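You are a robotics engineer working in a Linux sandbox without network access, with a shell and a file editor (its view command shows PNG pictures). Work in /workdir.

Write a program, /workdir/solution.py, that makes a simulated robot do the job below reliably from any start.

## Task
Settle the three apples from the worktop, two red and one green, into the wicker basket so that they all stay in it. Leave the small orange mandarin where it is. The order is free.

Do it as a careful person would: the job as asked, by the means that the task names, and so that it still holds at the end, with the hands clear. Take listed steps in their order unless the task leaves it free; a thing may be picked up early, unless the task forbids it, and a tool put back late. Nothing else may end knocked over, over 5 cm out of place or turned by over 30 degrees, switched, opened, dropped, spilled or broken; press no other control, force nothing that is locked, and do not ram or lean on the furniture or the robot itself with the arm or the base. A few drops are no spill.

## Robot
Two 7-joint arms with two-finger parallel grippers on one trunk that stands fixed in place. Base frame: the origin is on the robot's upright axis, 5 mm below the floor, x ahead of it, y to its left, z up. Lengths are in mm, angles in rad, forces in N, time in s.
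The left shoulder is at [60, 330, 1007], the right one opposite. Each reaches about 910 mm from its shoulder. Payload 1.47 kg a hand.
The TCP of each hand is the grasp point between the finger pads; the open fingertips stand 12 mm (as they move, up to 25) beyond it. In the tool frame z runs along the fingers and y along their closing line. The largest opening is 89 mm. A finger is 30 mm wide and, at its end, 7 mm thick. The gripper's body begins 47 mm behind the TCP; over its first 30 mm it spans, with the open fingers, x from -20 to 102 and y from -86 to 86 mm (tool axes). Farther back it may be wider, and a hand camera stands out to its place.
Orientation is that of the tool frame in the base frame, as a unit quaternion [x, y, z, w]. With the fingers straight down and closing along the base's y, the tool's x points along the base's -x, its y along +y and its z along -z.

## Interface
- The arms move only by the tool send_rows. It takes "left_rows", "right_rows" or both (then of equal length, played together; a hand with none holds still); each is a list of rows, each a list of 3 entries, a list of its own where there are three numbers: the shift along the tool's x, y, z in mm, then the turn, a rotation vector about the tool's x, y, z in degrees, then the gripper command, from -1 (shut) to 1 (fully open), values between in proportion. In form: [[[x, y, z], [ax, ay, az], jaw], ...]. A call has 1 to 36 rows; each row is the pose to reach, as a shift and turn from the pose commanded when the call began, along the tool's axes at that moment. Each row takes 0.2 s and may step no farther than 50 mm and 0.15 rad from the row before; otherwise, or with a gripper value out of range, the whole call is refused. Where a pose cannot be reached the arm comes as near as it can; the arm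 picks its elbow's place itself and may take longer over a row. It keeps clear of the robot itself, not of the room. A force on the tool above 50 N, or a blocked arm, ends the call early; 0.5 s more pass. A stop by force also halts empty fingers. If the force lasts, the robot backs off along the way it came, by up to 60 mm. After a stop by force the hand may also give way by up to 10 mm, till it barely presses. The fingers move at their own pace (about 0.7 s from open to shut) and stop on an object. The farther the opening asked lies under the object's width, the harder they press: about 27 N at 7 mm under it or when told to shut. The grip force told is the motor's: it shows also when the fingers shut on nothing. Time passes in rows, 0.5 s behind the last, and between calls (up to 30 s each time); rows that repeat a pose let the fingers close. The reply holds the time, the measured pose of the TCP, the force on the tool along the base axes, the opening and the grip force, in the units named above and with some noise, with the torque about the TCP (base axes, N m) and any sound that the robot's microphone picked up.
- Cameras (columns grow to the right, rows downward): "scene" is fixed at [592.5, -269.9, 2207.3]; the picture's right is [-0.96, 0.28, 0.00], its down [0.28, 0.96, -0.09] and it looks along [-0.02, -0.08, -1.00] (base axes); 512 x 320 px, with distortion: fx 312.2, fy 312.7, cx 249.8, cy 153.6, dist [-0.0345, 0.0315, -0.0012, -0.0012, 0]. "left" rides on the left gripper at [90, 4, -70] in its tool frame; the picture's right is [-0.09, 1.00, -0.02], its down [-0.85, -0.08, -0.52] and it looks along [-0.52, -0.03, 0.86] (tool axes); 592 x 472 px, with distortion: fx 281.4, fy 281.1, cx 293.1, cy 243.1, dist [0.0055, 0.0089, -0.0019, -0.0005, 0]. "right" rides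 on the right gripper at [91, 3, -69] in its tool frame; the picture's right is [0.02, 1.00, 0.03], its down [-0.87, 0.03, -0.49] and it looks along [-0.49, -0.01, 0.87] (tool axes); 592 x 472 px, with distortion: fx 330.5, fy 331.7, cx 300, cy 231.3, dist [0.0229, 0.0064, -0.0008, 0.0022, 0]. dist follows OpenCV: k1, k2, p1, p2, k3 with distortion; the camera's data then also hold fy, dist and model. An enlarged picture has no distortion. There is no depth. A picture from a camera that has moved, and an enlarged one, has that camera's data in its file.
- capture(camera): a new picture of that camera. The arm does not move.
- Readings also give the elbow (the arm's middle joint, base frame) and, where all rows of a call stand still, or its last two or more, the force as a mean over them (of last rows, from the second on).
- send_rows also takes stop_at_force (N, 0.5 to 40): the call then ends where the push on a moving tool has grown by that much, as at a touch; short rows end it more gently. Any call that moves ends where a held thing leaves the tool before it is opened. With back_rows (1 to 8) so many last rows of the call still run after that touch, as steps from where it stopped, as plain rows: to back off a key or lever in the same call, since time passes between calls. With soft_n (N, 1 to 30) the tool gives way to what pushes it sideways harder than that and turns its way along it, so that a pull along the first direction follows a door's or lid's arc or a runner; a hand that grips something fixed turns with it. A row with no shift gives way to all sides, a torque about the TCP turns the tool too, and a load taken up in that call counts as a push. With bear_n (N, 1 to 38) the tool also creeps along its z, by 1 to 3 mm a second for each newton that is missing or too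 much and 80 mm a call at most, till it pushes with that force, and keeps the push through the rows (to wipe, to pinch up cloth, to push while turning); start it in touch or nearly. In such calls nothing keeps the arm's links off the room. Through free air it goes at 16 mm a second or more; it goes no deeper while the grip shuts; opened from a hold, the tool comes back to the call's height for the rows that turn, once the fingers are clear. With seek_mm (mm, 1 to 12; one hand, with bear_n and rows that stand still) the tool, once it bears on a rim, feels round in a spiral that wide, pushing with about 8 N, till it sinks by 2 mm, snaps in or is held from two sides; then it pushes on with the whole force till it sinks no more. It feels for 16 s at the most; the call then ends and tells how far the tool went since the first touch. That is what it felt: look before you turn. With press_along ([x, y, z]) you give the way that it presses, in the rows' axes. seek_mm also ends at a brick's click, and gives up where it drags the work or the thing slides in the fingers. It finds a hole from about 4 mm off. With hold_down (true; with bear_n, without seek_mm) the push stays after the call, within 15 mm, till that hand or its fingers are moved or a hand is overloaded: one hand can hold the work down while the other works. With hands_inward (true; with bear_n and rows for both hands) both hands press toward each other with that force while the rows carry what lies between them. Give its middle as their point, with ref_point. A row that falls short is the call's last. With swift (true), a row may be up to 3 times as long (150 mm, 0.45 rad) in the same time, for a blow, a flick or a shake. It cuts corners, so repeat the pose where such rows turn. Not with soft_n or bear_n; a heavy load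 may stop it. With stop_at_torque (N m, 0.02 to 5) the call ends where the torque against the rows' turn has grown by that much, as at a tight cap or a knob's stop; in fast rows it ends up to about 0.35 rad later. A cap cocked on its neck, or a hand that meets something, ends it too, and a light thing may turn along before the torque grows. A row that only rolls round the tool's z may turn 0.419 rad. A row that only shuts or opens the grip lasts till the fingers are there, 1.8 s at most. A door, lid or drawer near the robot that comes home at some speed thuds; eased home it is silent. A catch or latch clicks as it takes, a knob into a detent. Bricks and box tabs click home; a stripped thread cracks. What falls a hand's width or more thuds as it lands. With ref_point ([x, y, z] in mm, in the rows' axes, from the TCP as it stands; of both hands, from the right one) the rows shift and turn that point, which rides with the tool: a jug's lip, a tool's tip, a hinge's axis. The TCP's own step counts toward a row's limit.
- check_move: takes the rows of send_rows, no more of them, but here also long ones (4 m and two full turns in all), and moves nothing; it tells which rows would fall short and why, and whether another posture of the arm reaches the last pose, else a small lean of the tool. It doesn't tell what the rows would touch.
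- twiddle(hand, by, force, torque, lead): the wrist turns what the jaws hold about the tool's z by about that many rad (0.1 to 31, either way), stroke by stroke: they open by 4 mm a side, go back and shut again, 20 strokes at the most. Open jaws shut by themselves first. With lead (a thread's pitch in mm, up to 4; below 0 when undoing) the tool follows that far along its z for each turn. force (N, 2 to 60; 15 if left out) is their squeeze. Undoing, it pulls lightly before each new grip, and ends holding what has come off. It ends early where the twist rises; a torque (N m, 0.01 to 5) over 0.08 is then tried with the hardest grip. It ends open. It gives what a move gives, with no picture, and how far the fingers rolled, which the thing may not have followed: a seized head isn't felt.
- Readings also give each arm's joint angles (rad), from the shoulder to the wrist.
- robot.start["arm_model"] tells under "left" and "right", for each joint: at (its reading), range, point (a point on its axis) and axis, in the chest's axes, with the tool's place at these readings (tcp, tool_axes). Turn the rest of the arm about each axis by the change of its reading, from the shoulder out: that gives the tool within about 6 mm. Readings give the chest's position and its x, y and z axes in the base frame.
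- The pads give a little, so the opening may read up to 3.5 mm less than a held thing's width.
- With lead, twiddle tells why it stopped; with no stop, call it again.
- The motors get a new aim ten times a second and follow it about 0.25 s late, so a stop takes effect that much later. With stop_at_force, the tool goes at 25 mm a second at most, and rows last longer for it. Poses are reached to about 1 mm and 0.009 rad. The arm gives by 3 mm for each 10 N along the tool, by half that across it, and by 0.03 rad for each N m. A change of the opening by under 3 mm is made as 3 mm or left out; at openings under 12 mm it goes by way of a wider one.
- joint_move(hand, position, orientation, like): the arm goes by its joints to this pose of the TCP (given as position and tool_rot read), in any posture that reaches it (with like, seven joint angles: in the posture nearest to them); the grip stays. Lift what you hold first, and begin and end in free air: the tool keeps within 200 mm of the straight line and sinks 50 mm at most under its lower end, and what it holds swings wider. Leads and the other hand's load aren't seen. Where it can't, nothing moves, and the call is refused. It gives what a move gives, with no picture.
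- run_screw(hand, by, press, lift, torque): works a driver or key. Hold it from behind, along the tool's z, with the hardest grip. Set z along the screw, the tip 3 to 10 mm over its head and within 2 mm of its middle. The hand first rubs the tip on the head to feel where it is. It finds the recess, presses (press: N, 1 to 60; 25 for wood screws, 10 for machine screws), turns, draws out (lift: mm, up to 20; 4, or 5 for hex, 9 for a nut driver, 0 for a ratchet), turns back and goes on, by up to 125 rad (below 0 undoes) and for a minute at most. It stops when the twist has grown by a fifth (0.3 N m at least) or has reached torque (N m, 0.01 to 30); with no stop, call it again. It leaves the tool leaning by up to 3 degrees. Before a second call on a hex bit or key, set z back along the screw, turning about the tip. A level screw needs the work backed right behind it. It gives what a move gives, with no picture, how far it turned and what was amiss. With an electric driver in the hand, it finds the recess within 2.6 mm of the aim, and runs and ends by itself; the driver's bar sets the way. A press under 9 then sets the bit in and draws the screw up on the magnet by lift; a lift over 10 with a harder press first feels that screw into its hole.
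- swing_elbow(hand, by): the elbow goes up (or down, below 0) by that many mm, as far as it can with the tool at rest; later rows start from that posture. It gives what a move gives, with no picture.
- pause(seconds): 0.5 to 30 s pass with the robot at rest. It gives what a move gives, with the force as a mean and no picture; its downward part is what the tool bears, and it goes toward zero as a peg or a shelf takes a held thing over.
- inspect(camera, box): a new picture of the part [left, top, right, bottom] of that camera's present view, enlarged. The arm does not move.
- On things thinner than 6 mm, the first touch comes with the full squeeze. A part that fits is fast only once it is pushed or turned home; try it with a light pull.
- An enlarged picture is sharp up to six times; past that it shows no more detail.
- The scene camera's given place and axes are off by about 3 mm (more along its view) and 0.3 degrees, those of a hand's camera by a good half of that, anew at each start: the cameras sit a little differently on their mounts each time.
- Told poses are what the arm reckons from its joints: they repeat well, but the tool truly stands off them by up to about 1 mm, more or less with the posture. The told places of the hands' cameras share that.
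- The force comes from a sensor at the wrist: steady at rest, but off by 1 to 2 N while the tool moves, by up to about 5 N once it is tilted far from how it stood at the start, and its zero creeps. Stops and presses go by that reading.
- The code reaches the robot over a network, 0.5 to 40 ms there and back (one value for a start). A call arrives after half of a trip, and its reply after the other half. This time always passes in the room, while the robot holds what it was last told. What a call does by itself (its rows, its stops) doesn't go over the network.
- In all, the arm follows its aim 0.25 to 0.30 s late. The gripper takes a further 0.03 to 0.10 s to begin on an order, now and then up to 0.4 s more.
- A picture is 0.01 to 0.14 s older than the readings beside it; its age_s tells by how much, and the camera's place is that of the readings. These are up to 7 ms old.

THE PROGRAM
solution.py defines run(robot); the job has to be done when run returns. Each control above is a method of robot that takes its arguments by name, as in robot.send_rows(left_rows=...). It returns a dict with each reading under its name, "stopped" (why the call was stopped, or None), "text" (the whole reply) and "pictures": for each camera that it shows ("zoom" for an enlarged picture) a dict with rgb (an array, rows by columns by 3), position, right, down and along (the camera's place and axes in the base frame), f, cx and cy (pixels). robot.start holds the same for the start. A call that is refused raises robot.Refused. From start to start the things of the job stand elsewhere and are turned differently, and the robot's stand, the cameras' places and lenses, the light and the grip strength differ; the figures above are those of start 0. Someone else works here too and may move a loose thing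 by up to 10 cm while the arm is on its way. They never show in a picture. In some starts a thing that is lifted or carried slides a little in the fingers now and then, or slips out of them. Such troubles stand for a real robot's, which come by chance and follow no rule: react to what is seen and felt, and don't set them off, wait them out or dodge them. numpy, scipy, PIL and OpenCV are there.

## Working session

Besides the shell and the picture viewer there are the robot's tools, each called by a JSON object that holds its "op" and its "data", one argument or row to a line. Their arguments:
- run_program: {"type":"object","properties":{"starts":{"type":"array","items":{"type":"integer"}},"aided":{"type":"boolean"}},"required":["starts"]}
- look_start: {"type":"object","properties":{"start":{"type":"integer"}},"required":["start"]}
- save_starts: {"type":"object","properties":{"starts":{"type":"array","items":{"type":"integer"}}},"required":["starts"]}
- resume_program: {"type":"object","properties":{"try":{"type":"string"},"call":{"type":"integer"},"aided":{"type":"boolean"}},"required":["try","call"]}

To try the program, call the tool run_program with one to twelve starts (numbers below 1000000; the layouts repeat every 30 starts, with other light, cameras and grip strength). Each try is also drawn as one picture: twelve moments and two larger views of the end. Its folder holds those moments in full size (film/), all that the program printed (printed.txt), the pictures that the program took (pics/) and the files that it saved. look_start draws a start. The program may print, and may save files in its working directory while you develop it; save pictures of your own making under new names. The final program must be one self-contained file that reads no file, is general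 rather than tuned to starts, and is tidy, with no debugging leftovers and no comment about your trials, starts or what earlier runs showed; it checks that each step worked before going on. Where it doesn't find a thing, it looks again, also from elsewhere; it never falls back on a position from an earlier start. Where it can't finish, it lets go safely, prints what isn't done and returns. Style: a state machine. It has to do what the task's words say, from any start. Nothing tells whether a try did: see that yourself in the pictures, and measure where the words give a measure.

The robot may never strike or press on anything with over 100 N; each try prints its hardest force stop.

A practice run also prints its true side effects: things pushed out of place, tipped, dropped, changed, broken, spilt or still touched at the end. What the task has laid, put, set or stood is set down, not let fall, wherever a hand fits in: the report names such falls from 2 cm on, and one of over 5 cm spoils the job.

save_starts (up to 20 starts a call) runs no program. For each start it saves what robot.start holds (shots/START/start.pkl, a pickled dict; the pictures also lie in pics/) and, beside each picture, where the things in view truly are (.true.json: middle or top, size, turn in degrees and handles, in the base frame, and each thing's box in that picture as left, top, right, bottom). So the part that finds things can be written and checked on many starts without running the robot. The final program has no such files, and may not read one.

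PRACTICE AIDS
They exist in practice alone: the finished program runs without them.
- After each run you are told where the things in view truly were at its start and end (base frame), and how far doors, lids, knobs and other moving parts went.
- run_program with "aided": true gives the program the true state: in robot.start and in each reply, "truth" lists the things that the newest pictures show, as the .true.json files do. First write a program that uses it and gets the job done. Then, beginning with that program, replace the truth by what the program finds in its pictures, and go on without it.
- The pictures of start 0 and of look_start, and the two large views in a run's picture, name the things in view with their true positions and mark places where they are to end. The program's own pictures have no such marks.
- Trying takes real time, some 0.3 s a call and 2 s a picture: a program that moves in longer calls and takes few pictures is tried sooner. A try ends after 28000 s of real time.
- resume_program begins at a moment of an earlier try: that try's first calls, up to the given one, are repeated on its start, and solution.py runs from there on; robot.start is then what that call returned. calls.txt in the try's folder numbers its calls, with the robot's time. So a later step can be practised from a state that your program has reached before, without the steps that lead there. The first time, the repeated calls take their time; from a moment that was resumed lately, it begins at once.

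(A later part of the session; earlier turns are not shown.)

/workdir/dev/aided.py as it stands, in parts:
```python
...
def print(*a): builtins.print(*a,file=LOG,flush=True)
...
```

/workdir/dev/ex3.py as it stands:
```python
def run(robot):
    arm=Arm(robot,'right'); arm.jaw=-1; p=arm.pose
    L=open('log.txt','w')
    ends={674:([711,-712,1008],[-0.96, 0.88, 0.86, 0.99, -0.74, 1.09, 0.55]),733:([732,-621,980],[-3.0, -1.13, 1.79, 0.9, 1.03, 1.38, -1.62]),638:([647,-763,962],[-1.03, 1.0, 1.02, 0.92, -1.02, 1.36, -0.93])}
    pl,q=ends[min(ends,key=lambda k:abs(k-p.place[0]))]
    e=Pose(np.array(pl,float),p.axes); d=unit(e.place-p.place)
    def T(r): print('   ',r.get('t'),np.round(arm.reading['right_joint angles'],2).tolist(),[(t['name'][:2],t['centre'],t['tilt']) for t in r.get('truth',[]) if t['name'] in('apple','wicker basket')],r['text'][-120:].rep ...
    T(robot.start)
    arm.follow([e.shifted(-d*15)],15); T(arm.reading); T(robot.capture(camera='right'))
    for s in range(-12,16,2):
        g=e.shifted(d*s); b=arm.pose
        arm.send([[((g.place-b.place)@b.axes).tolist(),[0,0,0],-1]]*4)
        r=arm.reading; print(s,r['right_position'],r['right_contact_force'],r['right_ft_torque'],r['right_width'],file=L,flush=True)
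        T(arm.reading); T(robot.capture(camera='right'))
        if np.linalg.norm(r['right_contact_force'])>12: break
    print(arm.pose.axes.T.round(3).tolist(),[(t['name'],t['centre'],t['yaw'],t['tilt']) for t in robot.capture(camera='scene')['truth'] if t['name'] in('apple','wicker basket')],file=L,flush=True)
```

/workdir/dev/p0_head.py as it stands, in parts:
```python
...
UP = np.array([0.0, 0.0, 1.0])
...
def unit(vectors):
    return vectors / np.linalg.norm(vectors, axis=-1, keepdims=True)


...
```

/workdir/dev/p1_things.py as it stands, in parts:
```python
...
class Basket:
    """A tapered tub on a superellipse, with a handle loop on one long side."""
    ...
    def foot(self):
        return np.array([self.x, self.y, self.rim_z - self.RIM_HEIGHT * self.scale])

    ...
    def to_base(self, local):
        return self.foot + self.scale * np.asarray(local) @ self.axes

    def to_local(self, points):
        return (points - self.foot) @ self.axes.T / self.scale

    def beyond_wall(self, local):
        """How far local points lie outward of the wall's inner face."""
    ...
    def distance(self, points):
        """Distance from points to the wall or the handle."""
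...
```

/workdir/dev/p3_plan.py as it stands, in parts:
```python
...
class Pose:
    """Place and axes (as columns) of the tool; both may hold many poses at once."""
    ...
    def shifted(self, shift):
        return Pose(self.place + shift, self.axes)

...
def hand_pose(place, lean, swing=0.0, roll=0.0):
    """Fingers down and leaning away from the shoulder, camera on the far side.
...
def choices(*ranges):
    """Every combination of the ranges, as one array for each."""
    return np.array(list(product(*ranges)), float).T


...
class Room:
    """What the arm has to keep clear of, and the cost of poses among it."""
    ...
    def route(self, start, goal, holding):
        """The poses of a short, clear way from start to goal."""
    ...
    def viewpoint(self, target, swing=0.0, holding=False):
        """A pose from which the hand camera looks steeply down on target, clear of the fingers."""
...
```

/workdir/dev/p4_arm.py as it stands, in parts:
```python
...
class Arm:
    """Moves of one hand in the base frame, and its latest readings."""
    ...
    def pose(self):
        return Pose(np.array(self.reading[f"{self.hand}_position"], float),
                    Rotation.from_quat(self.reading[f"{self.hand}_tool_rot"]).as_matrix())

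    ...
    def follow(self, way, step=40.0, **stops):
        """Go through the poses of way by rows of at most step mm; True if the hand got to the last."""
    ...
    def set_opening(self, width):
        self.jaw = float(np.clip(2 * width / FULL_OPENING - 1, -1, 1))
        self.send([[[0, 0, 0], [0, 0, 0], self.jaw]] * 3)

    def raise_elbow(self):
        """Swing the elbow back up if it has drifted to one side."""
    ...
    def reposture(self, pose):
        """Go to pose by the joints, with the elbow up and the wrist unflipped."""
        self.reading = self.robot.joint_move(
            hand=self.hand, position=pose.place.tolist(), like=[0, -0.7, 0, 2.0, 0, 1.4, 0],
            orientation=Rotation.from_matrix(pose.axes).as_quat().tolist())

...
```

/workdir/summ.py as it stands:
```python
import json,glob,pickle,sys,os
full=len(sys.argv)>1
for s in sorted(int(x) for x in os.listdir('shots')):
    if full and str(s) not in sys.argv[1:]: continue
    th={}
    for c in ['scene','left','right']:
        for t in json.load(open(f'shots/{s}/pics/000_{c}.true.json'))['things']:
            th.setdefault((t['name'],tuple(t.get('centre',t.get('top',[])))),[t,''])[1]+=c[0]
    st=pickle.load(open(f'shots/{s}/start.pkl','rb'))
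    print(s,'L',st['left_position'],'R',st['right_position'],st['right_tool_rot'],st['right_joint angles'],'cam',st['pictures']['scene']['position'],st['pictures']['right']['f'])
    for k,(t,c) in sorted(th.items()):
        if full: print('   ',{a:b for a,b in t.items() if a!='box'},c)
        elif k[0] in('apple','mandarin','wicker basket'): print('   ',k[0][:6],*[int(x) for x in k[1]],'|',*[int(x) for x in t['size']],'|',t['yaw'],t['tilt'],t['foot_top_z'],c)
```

```bash
cd /workdir; cat runs/011*/log.txt
```

```text
    118.7 [-3.06, -1.02, 1.71, 0.68, 0.98, 1.45, -1.56] [('ap', [731.0, -623.0, 1112.0], 55), ('wi', [730.0, -549.0, 1011.0], 0), ('ap', [764.0, -550.0, 952.0], 0), ('ap', [707.0, -501.0, 952.0], 0)] 
    121.5 [-2.8, -1.12, 1.72, 1.17, 1.04, 1.15, -1.7] [('ap', [732.0, -625.0, 991.0], 52), ('wi', [730.0, -549.0, 1011.0], 0), ('ap', [764.0, -550.0, 952.0], 0), ('ap', [707.0, -501.0, 952.0], 0)] 
    None [-2.8, -1.12, 1.72, 1.17, 1.04, 1.15, -1.7] [('ap', [732.0, -625.0, 991.0], 52), ('wi', [730.0, -549.0, 1011.0], 0), ('ap', [764.0, -550.0, 952.0], 0), ('ap', [707.0, -501.0, 952.0], 0)] 
-12 [732.2, -620.7, 992.2] [-0.1, 0.2, -0.9] [0.04, 0.03, 0.01] 70.4
    122.8 [-2.79, -1.12, 1.72, 1.18, 1.04, 1.14, -1.7] [('ap', [732.0, -624.0, 989.0], 52), ('wi', [730.0, -549.0, 1011.0], 0), ('ap', [764.0, -550.0, 952.0], 0), ('ap', [707.0, -501.0, 952.0], 0)] 
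    None [-2.79, -1.12, 1.72, 1.18, 1.04, 1.14, -1.7] [('ap', [732.0, -624.0, 989.0], 52), ('wi', [730.0, -549.0, 1011.0], 0), ('ap', [764.0, -550.0, 952.0], 0), ('ap', [707.0, -501.0, 952.0], 0)] 
-10 [732.3, -620.8, 989.8] [-0.2, 0.2, -1.0] [0.04, 0.01, 0.02] 70.4
    124.2 [-2.79, -1.12, 1.72, 1.18, 1.04, 1.14, -1.7] [('ap', [732.0, -624.0, 987.0], 52), ('wi', [730.0, -549.0, 1011.0], 0), ('ap', [764.0, -550.0, 952.0], 0), ('ap', [707.0, -501.0, 952.0], 0)] 
    None [-2.79, -1.12, 1.72, 1.18, 1.04, 1.14, -1.7] [('ap', [732.0, -624.0, 987.0], 52), ('wi', [730.0, -549.0, 1011.0], 0), ('ap', [764.0, -550.0, 952.0], 0), ('ap', [707.0, -501.0, 952.0], 0)] 
-8 [731.4, -620.9, 988.4] [-0.1, 0.3, -1.0] [0.01, 0.02, 0.0] 70.4
    125.6 [-2.79, -1.12, 1.72, 1.19, 1.04, 1.14, -1.7] [('ap', [731.0, -624.0, 985.0], 52), ('wi', [730.0, -549.0, 1011.0], 0), ('ap', [764.0, -550.0, 952.0], 0), ('ap', [707.0, -501.0, 952.0], 0)] 
    None [-2.79, -1.12, 1.72, 1.19, 1.04, 1.14, -1.7] [('ap', [731.0, -624.0, 985.0], 52), ('wi', [730.0, -549.0, 1011.0], 0), ('ap', [764.0, -550.0, 952.0], 0), ('ap', [707.0, -501.0, 952.0], 0)] 
-6 [732.3, -621.3, 985.9] [-0.2, 0.4, -1.1] [0.01, 0.0, 0.01] 70.4
    126.9 [-2.79, -1.13, 1.73, 1.18, 1.04, 1.13, -1.7] [('ap', [732.0, -625.0, 983.0], 52), ('wi', [730.0, -549.0, 1011.0], 0), ('ap', [764.0, -550.0, 952.0], 0), ('ap', [707.0, -501.0, 952.0], 0)] 
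    None [-2.79, -1.13, 1.73, 1.18, 1.04, 1.13, -1.7] [('ap', [732.0, -625.0, 983.0], 52), ('wi', [730.0, -549.0, 1011.0], 0), ('ap', [764.0, -550.0, 952.0], 0), ('ap', [707.0, -501.0, 952.0], 0)] 
-4 [732.6, -621.1, 984.1] [-0.1, 0.1, -1.0] [0.04, 0.02, 0.02] 70.4
    128.3 [-2.79, -1.13, 1.73, 1.19, 1.05, 1.13, -1.7] [('ap', [732.0, -625.0, 981.0], 52), ('wi', [730.0, -549.0, 1011.0], 0), ('ap', [764.0, -550.0, 952.0], 0), ('ap', [707.0, -501.0, 952.0], 0)] 
    None [-2.79, -1.13, 1.73, 1.19, 1.05, 1.13, -1.7] [('ap', [732.0, -625.0, 981.0], 52), ('wi', [730.0, -549.0, 1011.0], 0), ('ap', [764.0, -550.0, 952.0], 0), ('ap', [707.0, -501.0, 952.0], 0)] 
-2 [731.2, -620.7, 981.8] [0.0, 0.1, -1.2] [0.04, 0.03, 0.01] 70.4
    129.7 [-2.78, -1.13, 1.73, 1.2, 1.05, 1.12, -1.7] [('ap', [731.0, -624.0, 979.0], 52), ('wi', [730.0, -549.0, 1011.0], 0), ('ap', [764.0, -550.0, 952.0], 0), ('ap', [707.0, -501.0, 952.0], 0)] 
    None [-2.78, -1.13, 1.73, 1.2, 1.05, 1.12, -1.7] [('ap', [731.0, -624.0, 979.0], 52), ('wi', [730.0, -549.0, 1011.0], 0), ('ap', [764.0, -550.0, 952.0], 0), ('ap', [707.0, -501.0, 952.0], 0)] 
0 [732.6, -620.7, 980.2] [-0.3, 0.2, -1.0] [0.03, 0.0, 0.02] 70.4
    131.0 [-2.78, -1.13, 1.73, 1.2, 1.05, 1.12, -1.7] [('ap', [732.0, -624.0, 977.0], 52), ('wi', [730.0, -549.0, 1011.0], 0), ('ap', [764.0, -550.0, 952.0], 0), ('ap', [707.0, -501.0, 952.0], 0)] 
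    None [-2.78, -1.13, 1.73, 1.2, 1.05, 1.12, -1.7] [('ap', [732.0, -624.0, 977.0], 52), ('wi', [730.0, -549.0, 1011.0], 0), ('ap', [764.0, -550.0, 952.0], 0), ('ap', [707.0, -501.0, 952.0], 0)] 
2 [731.7, -621.2, 979.0] [0.4, 0.8, -0.1] [0.03, 0.03, 0.01] 70.4
    132.4 [-2.78, -1.13, 1.73, 1.2, 1.05, 1.12, -1.7] [('ap', [732.0, -624.0, 976.0], 52), ('wi', [730.0, -549.0, 1011.0], 0), ('ap', [763.0, -551.0, 952.0], 0), ('ap', [707.0, -501.0, 952.0], 0)] 
    None [-2.78, -1.13, 1.73, 1.2, 1.05, 1.12, -1.7] [('ap', [732.0, -624.0, 976.0], 52), ('wi', [730.0, -549.0, 1011.0], 0), ('ap', [763.0, -551.0, 952.0], 0), ('ap', [707.0, -501.0, 952.0], 0)] 
4 [732.1, -621.1, 974.8] [0.4, 0.9, -0.6] [0.02, 0.04, 0.01] 70.4
    133.7 [-2.78, -1.14, 1.74, 1.21, 1.05, 1.11, -1.71] [('ap', [732.0, -625.0, 972.0], 52), ('wi', [730.0, -549.0, 1011.0], 0), ('ap', [763.0, -551.0, 952.0], 0), ('ap', [707.0, -502.0, 952.0], 0)] 
    None [-2.78, -1.14, 1.74, 1.21, 1.05, 1.11, -1.71] [('ap', [732.0, -625.0, 972.0], 52), ('wi', [730.0, -549.0, 1011.0], 0), ('ap', [763.0, -551.0, 952.0], 0), ('ap', [707.0, -502.0, 952.0], 0)] 
6 [732.2, -621.2, 974.3] [0.3, 0.6, -0.5] [0.01, 0.03, 0.02] 70.4
    135.1 [-2.78, -1.14, 1.74, 1.21, 1.06, 1.11, -1.71] [('ap', [732.0, -625.0, 971.0], 52), ('wi', [730.0, -549.0, 1011.0], 0), ('ap', [763.0, -551.0, 952.0], 0), ('ap', [707.0, -502.0, 952.0], 0)] 
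    None [-2.78, -1.14, 1.74, 1.21, 1.06, 1.11, -1.71] [('ap', [732.0, -625.0, 971.0], 52), ('wi', [730.0, -549.0, 1011.0], 0), ('ap', [763.0, -551.0, 952.0], 0), ('ap', [707.0, -502.0, 952.0], 0)] 
8 [731.5, -620.9, 972.1] [1.3, 1.2, 0.3] [0.03, 0.05, 0.01] 70.4
    136.5 [-2.78, -1.14, 1.74, 1.22, 1.06, 1.1, -1.71] [('ap', [731.0, -624.0, 969.0], 52), ('wi', [729.0, -549.0, 1011.0], 0), ('ap', [763.0, -551.0, 952.0], 0), ('ap', [707.0, -502.0, 952.0], 0)] 
    None [-2.78, -1.14, 1.74, 1.22, 1.06, 1.1, -1.71] [('ap', [731.0, -624.0, 969.0], 52), ('wi', [729.0, -549.0, 1011.0], 0), ('ap', [763.0, -551.0, 952.0], 0), ('ap', [707.0, -502.0, 952.0], 0)] 
10 [731.9, -621.6, 969.5] [0.2, 0.8, -1.2] [0.05, -0.02, 0.02] 70.4
    137.8 [-2.78, -1.14, 1.74, 1.22, 1.06, 1.1, -1.71] [('ap', [731.0, -625.0, 966.0], 52), ('wi', [729.0, -550.0, 1011.0], 0), ('ap', [762.0, -552.0, 952.0], 0), ('ap', [707.0, -502.0, 952.0], 0)] 
    None [-2.78, -1.14, 1.74, 1.22, 1.06, 1.1, -1.71] [('ap', [731.0, -625.0, 966.0], 52), ('wi', [729.0, -550.0, 1011.0], 0), ('ap', [762.0, -552.0, 952.0], 0), ('ap', [707.0, -502.0, 952.0], 0)] 
12 [731.9, -620.8, 967.9] [-0.3, 0.2, -0.9] [0.06, -0.01, 0.04] 70.4
    139.2 [-2.77, -1.14, 1.74, 1.22, 1.06, 1.1, -1.71] [('ap', [732.0, -624.0, 965.0], 52), ('wi', [729.0, -550.0, 1011.0], 0), ('ap', [762.0, -552.0, 952.0], 0), ('ap', [707.0, -502.0, 952.0], 0)] 
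    None [-2.77, -1.14, 1.74, 1.22, 1.06, 1.1, -1.71] [('ap', [732.0, -624.0, 965.0], 52), ('wi', [729.0, -550.0, 1011.0], 0), ('ap', [762.0, -552.0, 952.0], 0), ('ap', [707.0, -502.0, 952.0], 0)] 
14 [732.1, -620.8, 966.4] [0.0, 0.4, -0.9] [0.0, 0.05, 0.0] 70.4
    140.6 [-2.77, -1.14, 1.74, 1.23, 1.06, 1.09, -1.71] [('ap', [732.0, -624.0, 964.0], 52), ('wi', [729.0, -550.0, 1011.0], 0), ('ap', [762.0, -552.0, 952.0], 0), ('ap', [707.0, -502.0, 952.0], 0)] 
    None [-2.77, -1.14, 1.74, 1.23, 1.06, 1.09, -1.71] [('ap', [732.0, -624.0, 964.0], 52), ('wi', [729.0, -550.0, 1011.0], 0), ('ap', [762.0, -552.0, 952.0], 0), ('ap', [707.0, -502.0, 952.0], 0)] 
[[0.633, 0.766, -0.115], [0.724, -0.532, 0.44], [0.276, -0.361, -0.891]] [('apple', [732.0, -624.0, 964.0], 45.0, 52), ('wicker basket', [729.0, -550.0, 1011.0], -71.0, 0), ('apple', [762.0, -552.0, 952.0], -161.0, 0), ('apple', [707.0, -502.0, 952.0], -81.0, 0)]
```

```bash
cd /workdir/dev && sed -i "s/; T(robot.capture(camera='right'))//" ex3.py && cat p0_head.py p1_things.py p3_plan.py p4_arm.py ex3.py > ../solution.py
```

```text
(no output)
```

{"op": "resume_program", "data": {
  "try": "007_start9",
  "call": 64,
  "aided": true
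}}

```text
start 9: the program ran to its end; ended at 140 s after 16 calls; force stops 0; side effects: apple is still touched; picture: runs/012_start9/film.png
truly, at the start (base frame, mm): apple middle [784.0, -76.0, 954.0], turned -17.0 degrees; wicker basket middle [730.0, -549.0, 1011.0], turned -71.0 degrees; apple middle [617.0, -176.0, 954.0], turned -116.0 degrees; apple middle [434.0, -281.0, 946.0], turned -58.0 degrees; whisk switch middle [638.0, 566.0, 1165.0], turned to 0.0 degrees (shut 0.0, open 22.0); coffee button middle [679.0, 442.0, 1196.0], slid to -0.0 (shut 0.0, open 3.0); spread tub middle [538.0, 430.0, 990.0], turned -86.0 degrees; kitchen scale tare button middle [469.0, 364.0, 960.0], slid to -0.0 (shut 0.0, open 2.0); stick whisk middle [665.0, 568.0, 1056.0], turned -86.0 degrees; kitchen scale middle [523.0, 429.0, 937.0], turned -86.0 degrees; crumpled foil middle [604.0, 264.0, 1045.0], turned -82.0 degrees; pod drawer middle [710.0, 456.0, 1115.0], slid to 0.0 (shut 0.0, open 85.0)
truly, at the end (base frame, mm): apple middle [730.0, -626.0, 964.0], turned 42.0 degrees; wicker basket middle [728.0, -551.0, 1011.0], turned -72.0 degrees; apple middle [761.0, -553.0, 952.0], turned -161.0 degrees; apple middle [707.0, -502.0, 952.0], turned -82.0 degrees; wipes packet middle [471.0, -491.0, 940.0], turned -83.0 degrees; coffee jug middle [871.0, -874.0, 1010.0], turned 164.0 degrees; filter basket middle [851.0, -877.0, 1141.0], slid to 0.0 (shut 0.0, open 125.0); cake stand middle [588.0, -930.0, 952.0], turned -86.0 degrees; scone middle [588.0, -930.0, 1013.0], turned -86.0 degrees; tea tray middle [964.0, -405.0, 1115.0], turned -86.0 degrees; cake dome middle [588.0, -930.0, 1059.0], turned -86.0 degrees; filter coffee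 maker middle [895.0, -933.0, 1073.0], turned -94.0 degrees; kitchen scale tare button middle [469.0, 364.0, 960.0], slid to -0.0 (shut 0.0, open 2.0); wrapped bacon parcel middle [357.0, -819.0, 945.0]; spread tub middle [538.0, 430.0, 990.0], turned -86.0 degrees; crumpled foil middle [604.0, 264.0, 1045.0], turned -82.0 degrees
truly, parts that move: whisk switch turns from 0 (shut) to 22 (open) degrees: 0 at the start, 0 to 0 on the way, 0 at the end; coffee button slides from 0 (shut) to 3 (open) mm: -0 at the start, -0 to -0 on the way, -0 at the end; kitchen scale tare button slides from 0 (shut) to 2 (open) mm: -0 at the start, -0 to -0 on the way, -0 at the end; pod drawer slides from 0 (shut) to 85 (open) mm: 0 at the start, 0 to 0 on the way, 0 at the end; filter basket slides from 0 (shut) to 125 (open) mm: 0 at the start, 0 to 0 on the way, 0 at the end; coffee maker switch turns from 0 (shut) to 22 (open) degrees: 0 at the start, 0 to 0 on the way, 0 at the end
```

```bash
cd /workdir; cat runs/012*/log.txt; cd dev; cat > ex4.py <<'E'

def run(robot):
    r=robot.start
    print(r['text'][-900:])
    print([(t['name'][:2],t['centre'],t['tilt']) for t in r.get('truth',[]) if t['name'] in('apple','wicker basket')])
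E
cat p0_head.py ex4.py > ../solution.py
```

```text
    118.7 [-3.06, -1.02, 1.71, 0.68, 0.98, 1.45, -1.56] [('ap', [731.0, -623.0, 1112.0], 55), ('wi', [730.0, -549.0, 1011.0], 0), ('ap', [764.0, -550.0, 952.0], 0), ('ap', [707.0, -501.0, 952.0], 0)] 
    121.5 [-2.79, -1.12, 1.72, 1.17, 1.04, 1.15, -1.7] [('ap', [730.0, -626.0, 992.0], 55), ('wi', [730.0, -549.0, 1011.0], 0), ('ap', [764.0, -550.0, 952.0], 0), ('ap', [707.0, -501.0, 952.0], 0)] 
-12 [732.0, -621.4, 992.6] [-0.3, 0.2, -0.9] [0.03, -0.02, 0.03] 70.4
    122.8 [-2.79, -1.12, 1.72, 1.17, 1.04, 1.14, -1.7] [('ap', [730.0, -626.0, 991.0], 55), ('wi', [730.0, -549.0, 1011.0], 0), ('ap', [764.0, -550.0, 952.0], 0), ('ap', [707.0, -501.0, 952.0], 0)] 
-10 [732.0, -620.3, 990.0] [-0.3, 0.3, -1.2] [0.02, -0.01, 0.02] 70.4
    124.2 [-2.79, -1.12, 1.72, 1.18, 1.04, 1.14, -1.7] [('ap', [731.0, -625.0, 988.0], 55), ('wi', [730.0, -549.0, 1011.0], 0), ('ap', [764.0, -550.0, 952.0], 0), ('ap', [707.0, -501.0, 952.0], 0)] 
-8 [732.5, -621.2, 988.3] [0.2, 0.4, -0.9] [0.02, 0.04, 0.0] 70.4
    125.5 [-2.79, -1.12, 1.72, 1.18, 1.04, 1.14, -1.7] [('ap', [731.0, -626.0, 986.0], 55), ('wi', [730.0, -549.0, 1011.0], 0), ('ap', [764.0, -550.0, 952.0], 0), ('ap', [707.0, -501.0, 952.0], 0)] 
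-6 [731.6, -620.3, 985.8] [0.4, 0.5, -0.9] [0.0, 0.0, 0.02] 70.4
    126.9 [-2.78, -1.13, 1.72, 1.19, 1.04, 1.13, -1.7] [('ap', [730.0, -625.0, 984.0], 55), ('wi', [730.0, -549.0, 1011.0], 0), ('ap', [763.0, -551.0, 952.0], 0), ('ap', [707.0, -502.0, 952.0], 0)] 
-4 [732.7, -621.5, 984.3] [0.4, 0.8, -1.1] [0.02, 0.03, 0.01] 70.4
    128.2 [-2.79, -1.13, 1.73, 1.19, 1.05, 1.13, -1.7] [('ap', [731.0, -626.0, 982.0], 55), ('wi', [730.0, -549.0, 1011.0], 0), ('ap', [763.0, -551.0, 952.0], 0), ('ap', [707.0, -502.0, 952.0], 0)] 
-2 [731.9, -620.9, 982.1] [1.1, 1.2, 0.1] [0.03, 0.04, 0.01] 70.4
    129.6 [-2.78, -1.13, 1.73, 1.2, 1.05, 1.12, -1.7] [('ap', [730.0, -625.0, 980.0], 55), ('wi', [730.0, -549.0, 1011.0], 0), ('ap', [763.0, -551.0, 952.0], 0), ('ap', [707.0, -502.0, 952.0], 0)] 
0 [732.2, -621.3, 979.2] [0.0, 0.7, -0.6] [0.01, -0.01, 0.02] 70.4
    130.9 [-2.78, -1.13, 1.73, 1.2, 1.05, 1.12, -1.7] [('ap', [730.0, -625.0, 977.0], 55), ('wi', [729.0, -549.0, 1011.0], 0), ('ap', [763.0, -551.0, 952.0], 0), ('ap', [707.0, -502.0, 952.0], 0)] 
2 [731.5, -620.6, 979.0] [1.2, 1.3, -0.2] [0.03, 0.05, 0.01] 70.4
    132.3 [-2.78, -1.13, 1.73, 1.21, 1.05, 1.12, -1.71] [('ap', [730.0, -625.0, 977.0], 55), ('wi', [729.0, -550.0, 1011.0], 0), ('ap', [763.0, -552.0, 952.0], 0), ('ap', [707.0, -502.0, 952.0], 0)] 
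4 [731.6, -621.5, 975.2] [-0.2, 0.5, -0.9] [0.03, -0.03, 0.03] 70.4
    133.6 [-2.78, -1.14, 1.74, 1.21, 1.05, 1.11, -1.71] [('ap', [730.0, -626.0, 973.0], 55), ('wi', [729.0, -550.0, 1011.0], 0), ('ap', [762.0, -552.0, 955.0], 0), ('ap', [707.0, -502.0, 952.0], 0)] 
6 [731.6, -620.9, 974.2] [0.0, 0.2, -1.1] [0.04, 0.03, 0.01] 70.4
    135.0 [-2.78, -1.14, 1.74, 1.21, 1.06, 1.11, -1.71] [('ap', [730.0, -625.0, 972.0], 55), ('wi', [729.0, -550.0, 1011.0], 0), ('ap', [762.0, -552.0, 952.0], 0), ('ap', [707.0, -502.0, 952.0], 0)] 
8 [732.3, -621.1, 971.8] [-0.2, 0.2, -0.9] [0.04, 0.0, 0.02] 70.4
    136.3 [-2.78, -1.14, 1.74, 1.21, 1.06, 1.1, -1.71] [('ap', [731.0, -625.0, 970.0], 55), ('wi', [729.0, -550.0, 1011.0], 0), ('ap', [762.0, -552.0, 952.0], 0), ('ap', [707.0, -502.0, 954.0], 0)] 
10 [732.2, -621.2, 970.2] [0.0, 0.5, -0.7] [0.04, 0.02, 0.02] 70.4
    137.7 [-2.78, -1.14, 1.74, 1.22, 1.06, 1.1, -1.71] [('ap', [731.0, -625.0, 968.0], 55), ('wi', [729.0, -550.0, 1011.0], 0), ('ap', [762.0, -552.0, 952.0], 0), ('ap', [707.0, -502.0, 952.0], 0)] 
12 [732.0, -620.6, 968.0] [1.2, 1.4, 0.2] [0.03, 0.03, 0.02] 70.4
    139.0 [-2.77, -1.14, 1.74, 1.22, 1.06, 1.1, -1.71] [('ap', [730.0, -625.0, 966.0], 55), ('wi', [729.0, -550.0, 1011.0], 0), ('ap', [762.0, -553.0, 952.0], 0), ('ap', [707.0, -502.0, 952.0], 0)] 
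14 [732.0, -621.5, 966.1] [0.6, 1.0, -0.1] [0.01, 0.02, 0.0] 70.4
    140.4 [-2.78, -1.15, 1.74, 1.22, 1.06, 1.09, -1.71] [('ap', [730.0, -626.0, 964.0], 55), ('wi', [728.0, -551.0, 1011.0], 0), ('ap', [761.0, -553.0, 952.0], 0), ('ap', [707.0, -502.0, 952.0], 0)] 
[[0.633, 0.766, -0.115], [0.724, -0.532, 0.44], [0.276, -0.361, -0.891]] [('apple', [730.0, -626.0, 964.0], 42.0, 55), ('wicker basket', [728.0, -551.0, 1011.0], -72.0, 0), ('apple', [761.0, -553.0, 952.0], -161.0, 0), ('apple', [707.0, -502.0, 952.0], -82.0, 0)]
```

{"op": "resume_program", "data": {
  "try": "009_start9",
  "call": 68,
  "aided": true
}}

```text
start 9: the program ran to its end; ended at 126 s after 0 calls; force stops 0; side effects: apple is still touched; picture: runs/013_start9/film.png
truly, at the start (base frame, mm): apple middle [784.0, -76.0, 954.0], turned -17.0 degrees; wicker basket middle [730.0, -549.0, 1011.0], turned -71.0 degrees; apple middle [617.0, -176.0, 954.0], turned -116.0 degrees; apple middle [434.0, -281.0, 946.0], turned -58.0 degrees; whisk switch middle [638.0, 566.0, 1165.0], turned to 0.0 degrees (shut 0.0, open 22.0); coffee button middle [679.0, 442.0, 1196.0], slid to -0.0 (shut 0.0, open 3.0); spread tub middle [538.0, 430.0, 990.0], turned -86.0 degrees; kitchen scale tare button middle [469.0, 364.0, 960.0], slid to -0.0 (shut 0.0, open 2.0); stick whisk middle [665.0, 568.0, 1056.0], turned -86.0 degrees; kitchen scale middle [523.0, 429.0, 937.0], turned -86.0 degrees; crumpled foil middle [604.0, 264.0, 1045.0], turned -82.0 degrees; pod drawer middle [710.0, 456.0, 1115.0], slid to 0.0 (shut 0.0, open 85.0)
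truly, at the end (base frame, mm): apple middle [730.0, -625.0, 987.0], turned 42.0 degrees; wicker basket middle [731.0, -549.0, 1011.0], turned -72.0 degrees; apple middle [786.0, -587.0, 950.0], turned -160.0 degrees; wipes packet middle [471.0, -491.0, 940.0], turned -83.0 degrees; coffee jug middle [871.0, -874.0, 1010.0], turned 164.0 degrees; filter basket middle [851.0, -877.0, 1141.0], slid to 0.0 (shut 0.0, open 125.0); tea tray middle [964.0, -405.0, 1115.0], turned -86.0 degrees; scone middle [588.0, -930.0, 1013.0], turned -86.0 degrees; cake stand middle [588.0, -930.0, 952.0], turned -86.0 degrees; cake dome middle [588.0, -930.0, 1059.0], turned -86.0 degrees; filter coffee maker middle [895.0, -933.0, 1073.0], turned -94.0 degrees; kitchen scale tare button middle [469.0, 364.0, 960.0], slid to -0.0 (shut 0.0, open 2.0); coffee maker switch middle [805.0, -1004.0, 1155.0], turned to 0.0 degrees (shut 0.0, open 22.0); spread tub middle [538.0, 430.0, 990.0], turned -86.0 degrees; wrapped bacon parcel middle [357.0, -819.0, 945.0]; crumpled foil middle [604.0, 264.0, 1045.0], turned -82.0 degrees
truly, parts that move: whisk switch turns from 0 (shut) to 22 (open) degrees: 0 at the start, 0 to 0 on the way, 0 at the end; coffee button slides from 0 (shut) to 3 (open) mm: -0 at the start, -0 to -0 on the way, -0 at the end; kitchen scale tare button slides from 0 (shut) to 2 (open) mm: -0 at the start, -0 to -0 on the way, -0 at the end; pod drawer slides from 0 (shut) to 85 (open) mm: 0 at the start, 0 to 0 on the way, 0 at the end; filter basket slides from 0 (shut) to 125 (open) mm: 0 at the start, 0 to 0 on the way, 0 at the end; coffee maker switch turns from 0 (shut) to 22 (open) degrees: 0 at the start, 0 to 0 on the way, 0 at the end
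t: 126.3
left_position: [260.0, 330.2, 1296.5]
left_tool_rot: [0.0, 1.0, 0.0, 0.0]
left_contact_force: [0.3, 0.1, -0.4]
left_mean force: [0.2, 0.02, -0.64]
left_ft_torque: [-0.01, 0.06, 0.02]
left_width: 88.8
left_grasp_force: 0.1
left_joint angles: [-0.6, -0.6, 0.236, 1.511, 0.164, 2.21, 2.834]
left_elbow: [-34.8, 250.1, 1278.0]
right_position: [731.6, -620.7, 988.7]
right_tool_rot: [0.874, 0.426, 0.046, 0.23]
right_contact_force: [0.0, 0.4, -1.1]
right_mean force: [-0.06, 0.24, -0.9]
right_ft_torque: [0.01, 0.02, -0.01]
right_width: 70.4
right_grasp_force: 25.2
right_joint angles: [-2.787, -1.122, 1.723, 1.185, 1.044, 1.138, -1.698]
right_elbow: [329.0, -286.1, 1126.8]
right joints allow a turn about the tool's z of: [4.712, -1.396]
chest position: [0.1, -0.0, 1007.2]
chest axes: [[1.0, 0.0, 0.0], [0.0, 1.0, 0.0], [0.0, 0.0, 1.0]]
[('ap', [730.0, -625.0, 987.0], 55), ('wi', [731.0, -549.0, 1011.0], 0), ('ap', [786.0, -587.0, 950.0], 174), ('ap', [909.0, 2.0, 953.0], 67)]
```

```bash
cd /workdir/dev && cat > ex5.py <<'E'

import pickle
HAND=np.vstack([HAND[HAND[:,2]<-60],[[0,38,-35,10],[0,-38,-35,10]]])
def bask(T):
    b=[t for t in T if t['name']=='wicker basket'][0];sc=b['size'][0]/335;yw=np.radians(b['yaw']);z=b['foot_top_z'][0]
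    return Basket(b['centre'][0]-6*np.sin(yw),b['centre'][1]+6*np.cos(yw),z+143*sc,yw,sc,(1,))
TIP=np.array([[15,7,25],[15,-7,25],[-15,7,25],[-15,-7,25.]])
def run(robot):
    arm,left=Arm(robot,'right'),Arm(robot,'left'); L=open('log.txt','w'); out=[]
    B=bask(robot.start['truth']); room=Room(B.foot[2],B,[])
    left.follow([Pose(np.array([260,330,left.pose.place[2]]),left.pose.axes)])
    arm.reposture(hand_pose([370,-330,1230],25)); arm.set_opening(0)
    arm.follow(room.route(arm.pose,room.viewpoint(B.foot+100*UP),False)); robot.capture(camera='right')
    for a0 in range(0,180,12):
      for h in (135,90,40):
        for a in np.radians([a0,a0+180]):
            B=room.basket
            half=B.INSIDE_AT_FLOOR+(h-7)/136*(B.INSIDE_AT_RIM-B.INSIDE_AT_FLOOR)
            d=np.array([np.cos(a),np.sin(a)]); d/=(np.abs(d)**3.2).sum()**(1/3.2)
            n=unit(np.r_[np.sign(d)*np.abs(d)**2.2/half,0])@B.axes
            P=B.to_base(np.r_[d*half,h])
            lean,swing,head=choices(range(0,50,7),range(-180,180,20),range(-135,136,15))
            ps=hand_pose(np.tile(P,(len(lean),1)),lean,swing,swing-head)
            c=ps.to_base(TIP)-P; k=np.argmax(c@n,1); ps=ps.shifted(-c[np.arange(len(k)),k])
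            cost=np.max([room.cost(ps.shifted(s),30,B.floor_z) for s in (4*n,-22*n,-22*n+50*UP,-22*n+(175-h)*UP)],0)+0.2*lean+0.03*np.abs(head)
            base=np.array([[15,20,-15],[15,-20,-15],[-15,20,-15],[-15,-20,-15.]])
            cost+=30*np.maximum(0,((ps.to_base(base)-P)@(n-0.15*UP)).max(1)-1)*(h<130)
            i=np.argmin(cost)
            if cost[i]>130: print('skip',h,np.degrees(a).round(),cost[i].round(),file=L,flush=True); continue
            p=ps[i]; over=p.shifted(-22*n+(175-h)*UP)
            if not arm.follow(room.route(arm.pose,over,False)+[p.shifted(-22*n)],30):
                print('noreach',arm.reading['stopped'],file=L,flush=True); arm.follow([over]); arm.reposture(room.viewpoint(B.foot+100*UP)); continue
            B0=bask(arm.reading['truth'])
            arm.follow([p.shifted(3*n)],3)
            B=room.basket=bask(arm.reading['truth']); c=B.to_local(arm.pose.to_base(TIP))
            gap=(B.distance(arm.pose.to_base(HAND[:,:3]))-HAND[:,3]).min()
            mv=(B.to_base(np.r_[d*half,h])-B0.to_base(np.r_[d*half,h]))@n
            print(h,np.degrees(a).round(),c[np.argmax(B.beyond_wall(c))].round(),'beyond',B.beyond_wall(c).max().round(1),'moved',mv.round(1),'rest',gap.round(),arm.reading['right_contact_force'],file=L,flush=True)
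            out.append((h,a,c,mv,gap)); pickle.dump(out,open('probe.pkl','wb'))
            arm.follow([p.shifted(-22*n),over],30); arm.raise_elbow()
E
cat p0_head.py p1_things.py p3_plan.py p4_arm.py ex5.py > ../solution.py; cd ..; python3 summ.py | head -40 | cut -c1-220
```

```text
0 L [320.4, 1.4, 1305.9] R [222.6, -230.2, 1330.0] [-0.002, 1.0, -0.002, 0.0] [1.031, -0.501, -0.19, 1.318, -0.126, 2.316, -2.367] cam [ 592.5 -269.9 2207.3] 330.5
    apple 427 -311 947 | 72 72 63 | 111.0 0 [915.0, 978.0] slr
    apple 601 3 955 | 72 72 64 | -110.0 0 [923.0, 986.0] slr
    apple 636 -217 954 | 72 72 63 | -175.0 0 [923.0, 986.0] slr
    mandar 470 63 937 | 61 60 44 | -111.0 0 [915.0, 959.0] slr
    wicker 669 -653 1015 | 337 226 200 | 98.0 0 [915.0, 1115.0] slr
1 L [326.6, 329.6, 1229.9] R [192.9, -255.9, 1339.2] [0.001, 1.0, -0.001, 0.001] [1.025, -0.56, -0.159, 1.3, -0.127, 2.393, -2.346] cam [ 605.5  116.  2232.6] 311.8
    apple 475 -213 952 | 74 75 65 | -18.0 0 [920.0, 985.0] slr
    apple 628 -28 960 | 74 75 65 | 77.0 0 [928.0, 992.0] slr
    apple 648 -237 960 | 75 74 66 | -128.0 0 [928.0, 993.0] slr
    wicker 605 -682 1017 | 326 219 193 | -109.0 0 [920.0, 1113.0] slr
2 L [320.1, 11.9, 1297.8] R [283.7, -269.7, 1297.9] [0.0, 1.0, 0.0, 0.0] [1.347, -0.611, -0.443, 1.438, -0.319, 2.243, -2.367] cam [ 682.4 -609.6 2152.3] 353.5
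    apple 454 -182 939 | 71 71 62 | -150.0 0 [908.0, 969.0] slr
    apple 700 -188 947 | 71 71 62 | -163.0 0 [915.0, 978.0] slr
    apple 828 -20 946 | 71 71 62 | -125.0 0 [915.0, 977.0] slr
    mandar 493 61 930 | 58 58 45 | -70.0 0 [908.0, 953.0] slr
    wicker 677 -670 1008 | 337 226 200 | -106.0 0 [908.0, 1108.0] slr
3 L [320.0, -18.4, 1300.1] R [197.3, -251.9, 1353.7] [-0.002, 1.0, 0.002, 0.002] [1.016, -0.492, -0.169, 1.189, -0.122, 2.431, -2.37] cam [ 610.8 -448.4 2198.8] 351.5
    apple 548 -367 946 | 71 71 62 | -61.0 0 [915.0, 977.0] slr
    apple 633 -36 953 | 71 71 62 | 7.0 0 [922.0, 984.0] slr
    apple 683 -209 954 | 71 71 63 | -128.0 0 [922.0, 985.0] slr
    mandar 412 -2 937 | 58 58 44 | -97.0 0 [915.0, 959.0] slr
    wicker 706 -656 1012 | 328 220 195 | -95.0 0 [915.0, 1109.0] slr
4 L [318.6, 38.0, 1304.0] R [249.0, -201.2, 1304.4] [0.0, 1.0, 0.0, 0.0] [1.009, -0.483, -0.194, 1.428, -0.11, 2.187, -2.37] cam [ 411.4   -3.3 2082.4] 289.8
    apple 520 -224 937 | 70 70 61 | 40.0 0 [906.0, 967.0] slr
    apple 724 -121 945 | 70 70 62 | 23.0 0 [914.0, 975.0] slr
    apple 761 -21 944 | 70 70 61 | 136.0 0 [914.0, 975.0] slr
    mandar 501 125 928 | 58 58 44 | -71.0 0 [906.0, 951.0] slr
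    wicker 723 -603 1010 | 351 235 208 | -85.0 0 [906.0, 1115.0] slr
5 L [319.5, -25.2, 1296.5] R [197.9, -252.0, 1342.9] [0.0, 1.0, 0.0, 0.0] [0.941, -0.525, -0.141, 1.269, -0.105, 2.391, -2.4] cam [ 511.8 -156.1 2127.5] 283.3
    apple 438 -257 942 | 69 69 60 | 148.0 0 [911.0, 972.0] slr
    apple 608 -105 950 | 69 69 60 | -79.0 0 [919.0, 980.0] slr
    apple 646 -221 950 | 70 69 61 | 109.0 0 [919.0, 981.0] slr
    mandar 467 -33 934 | 60 59 46 | -96.0 0 [911.0, 957.0] slr
    wicker 683 -618 1008 | 327 219 194 | 75.0 0 [911.0, 1105.0] slr
6 L [320.0, -7.2, 1295.5] R [206.8, -245.6, 1338.4] [0.001, 1.0, 0.001, 0.0] [1.014, -0.524, -0.175, 1.288, -0.12, 2.365, -2.365] cam [ 309.4 -441.4 2154.1] 296.8
    apple 550 -281 937 | 74 74 64 | 17.0 0 [905.0, 970.0] slr
    apple 667 -221 945 | 74 74 64 | -139.0 0 [913.0, 977.0] slr
    apple 850 -17 945 | 74 74 65 | -177.0 0 [913.0, 978.0] slr
    mandar 488 11 928 | 59 59 45 | -116.0 0 [905.0, 950.0] slrException ignored on flushing sys.stdout:
BrokenPipeError: [Errno 32] Broken pipe
```

{"op": "run_program", "data": {
  "starts": [1,5],
  "aided": true
}}

```text
start 1: the program ran to its end; ended at 484 s after 152 calls; force stops 0; side effects: basket was pushed out of place; picture: runs/014_start1/film.png
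truly, at the start (base frame, mm): apple middle [628.0, -28.0, 960.0], turned 77.0 degrees; wicker basket middle [605.0, -682.0, 1017.0], turned -109.0 degrees; apple middle [648.0, -237.0, 960.0], turned -128.0 degrees; apple middle [475.0, -213.0, 952.0], turned -18.0 degrees; kitchen scale tare button middle [548.0, 319.0, 966.0], slid to -0.0 (shut 0.0, open 2.0); spread tub middle [626.0, 374.0, 996.0], turned -95.0 degrees; kitchen scale middle [612.0, 375.0, 942.0], turned -95.0 degrees; crumpled foil middle [666.0, 199.0, 1051.0], turned -91.0 degrees; raisins pack middle [585.0, 133.0, 946.0], turned 82.0 degrees; foil trays box middle [666.0, 199.0, 972.0], turned -91.0 degrees
truly, at the end (base frame, mm): apple middle [628.0, -28.0, 960.0], turned 77.0 degrees; wicker basket middle [701.0, -751.0, 1032.0], turned -106.0 degrees; apple middle [648.0, -237.0, 960.0], turned -128.0 degrees; apple middle [475.0, -213.0, 952.0], turned -18.0 degrees; filter basket middle [738.0, -965.0, 1147.0], slid to 0.0 (shut 0.0, open 125.0); coffee jug middle [758.0, -969.0, 1016.0], turned 158.0 degrees; filter coffee maker middle [773.0, -1028.0, 1079.0], turned -103.0 degrees; cake dome middle [470.0, -978.0, 1055.0], turned -95.0 degrees; scone middle [470.0, -978.0, 1018.0], turned -95.0 degrees; cake stand middle [470.0, -978.0, 957.0], turned -95.0 degrees; kitchen scale tare button middle [548.0, 319.0, 966.0], slid to -0.0 (shut 0.0, open 2.0); green tea box middle [320.0, -1035.0, 987.0], turned -105.0 degrees; wipes packet middle [420.0, -530.0, 945.0], turned 88.0 degrees; wrapped bacon parcel middle [259.0, -834.0, 951.0]; pasta store jar middle [393.0, -1167.0, 1041.0], turned -95.0 degrees; spread tub middle [626.0, 374.0, 996.0], turned -95.0 degrees
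truly, parts that move: kitchen scale tare button slides from 0 (shut) to 2 (open) mm: -0 at the start, -0 to -0 on the way, -0 at the end; filter basket slides from 0 (shut) to 125 (open) mm: 0 at the start, 0 to 0 on the way, 0 at the end

start 5: the program ran to its end; ended at 851 s after 265 calls; force stops 0; side effects: none; picture: runs/014_start5/film.png
truly, at the start (base frame, mm): apple middle [608.0, -105.0, 950.0], turned -79.0 degrees; wicker basket middle [683.0, -618.0, 1008.0], turned 75.0 degrees; apple middle [646.0, -221.0, 950.0], turned 109.0 degrees; apple middle [438.0, -257.0, 942.0], turned 148.0 degrees; mandarin middle [467.0, -33.0, 934.0], turned -96.0 degrees; raisins pack middle [556.0, 137.0, 968.0], turned -98.0 degrees
truly, at the end (base frame, mm): apple middle [608.0, -105.0, 950.0], turned -79.0 degrees; wicker basket middle [645.0, -618.0, 1008.0], turned 58.0 degrees; apple middle [646.0, -221.0, 950.0], turned 109.0 degrees; apple middle [438.0, -257.0, 942.0], turned 148.0 degrees; tea tray middle [920.0, -497.0, 1118.0], turned -92.0 degrees; wipes packet middle [422.0, -530.0, 934.0], turned -89.0 degrees; filter basket middle [759.0, -954.0, 1138.0], slid to 0.0 (shut 0.0, open 125.0); kitchen scale tare button middle [510.0, 320.0, 958.0], slid to -0.0 (shut 0.0, open 2.0); coffee jug middle [779.0, -953.0, 1007.0], turned 158.0 degrees
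truly, parts that move: kitchen scale tare button slides from 0 (shut) to 2 (open) mm: -0 at the start, -0 to -0 on the way, -0 at the end; filter basket slides from 0 (shut) to 125 (open) mm: 0 at the start, 0 to 0 on the way, 0 at the end
```

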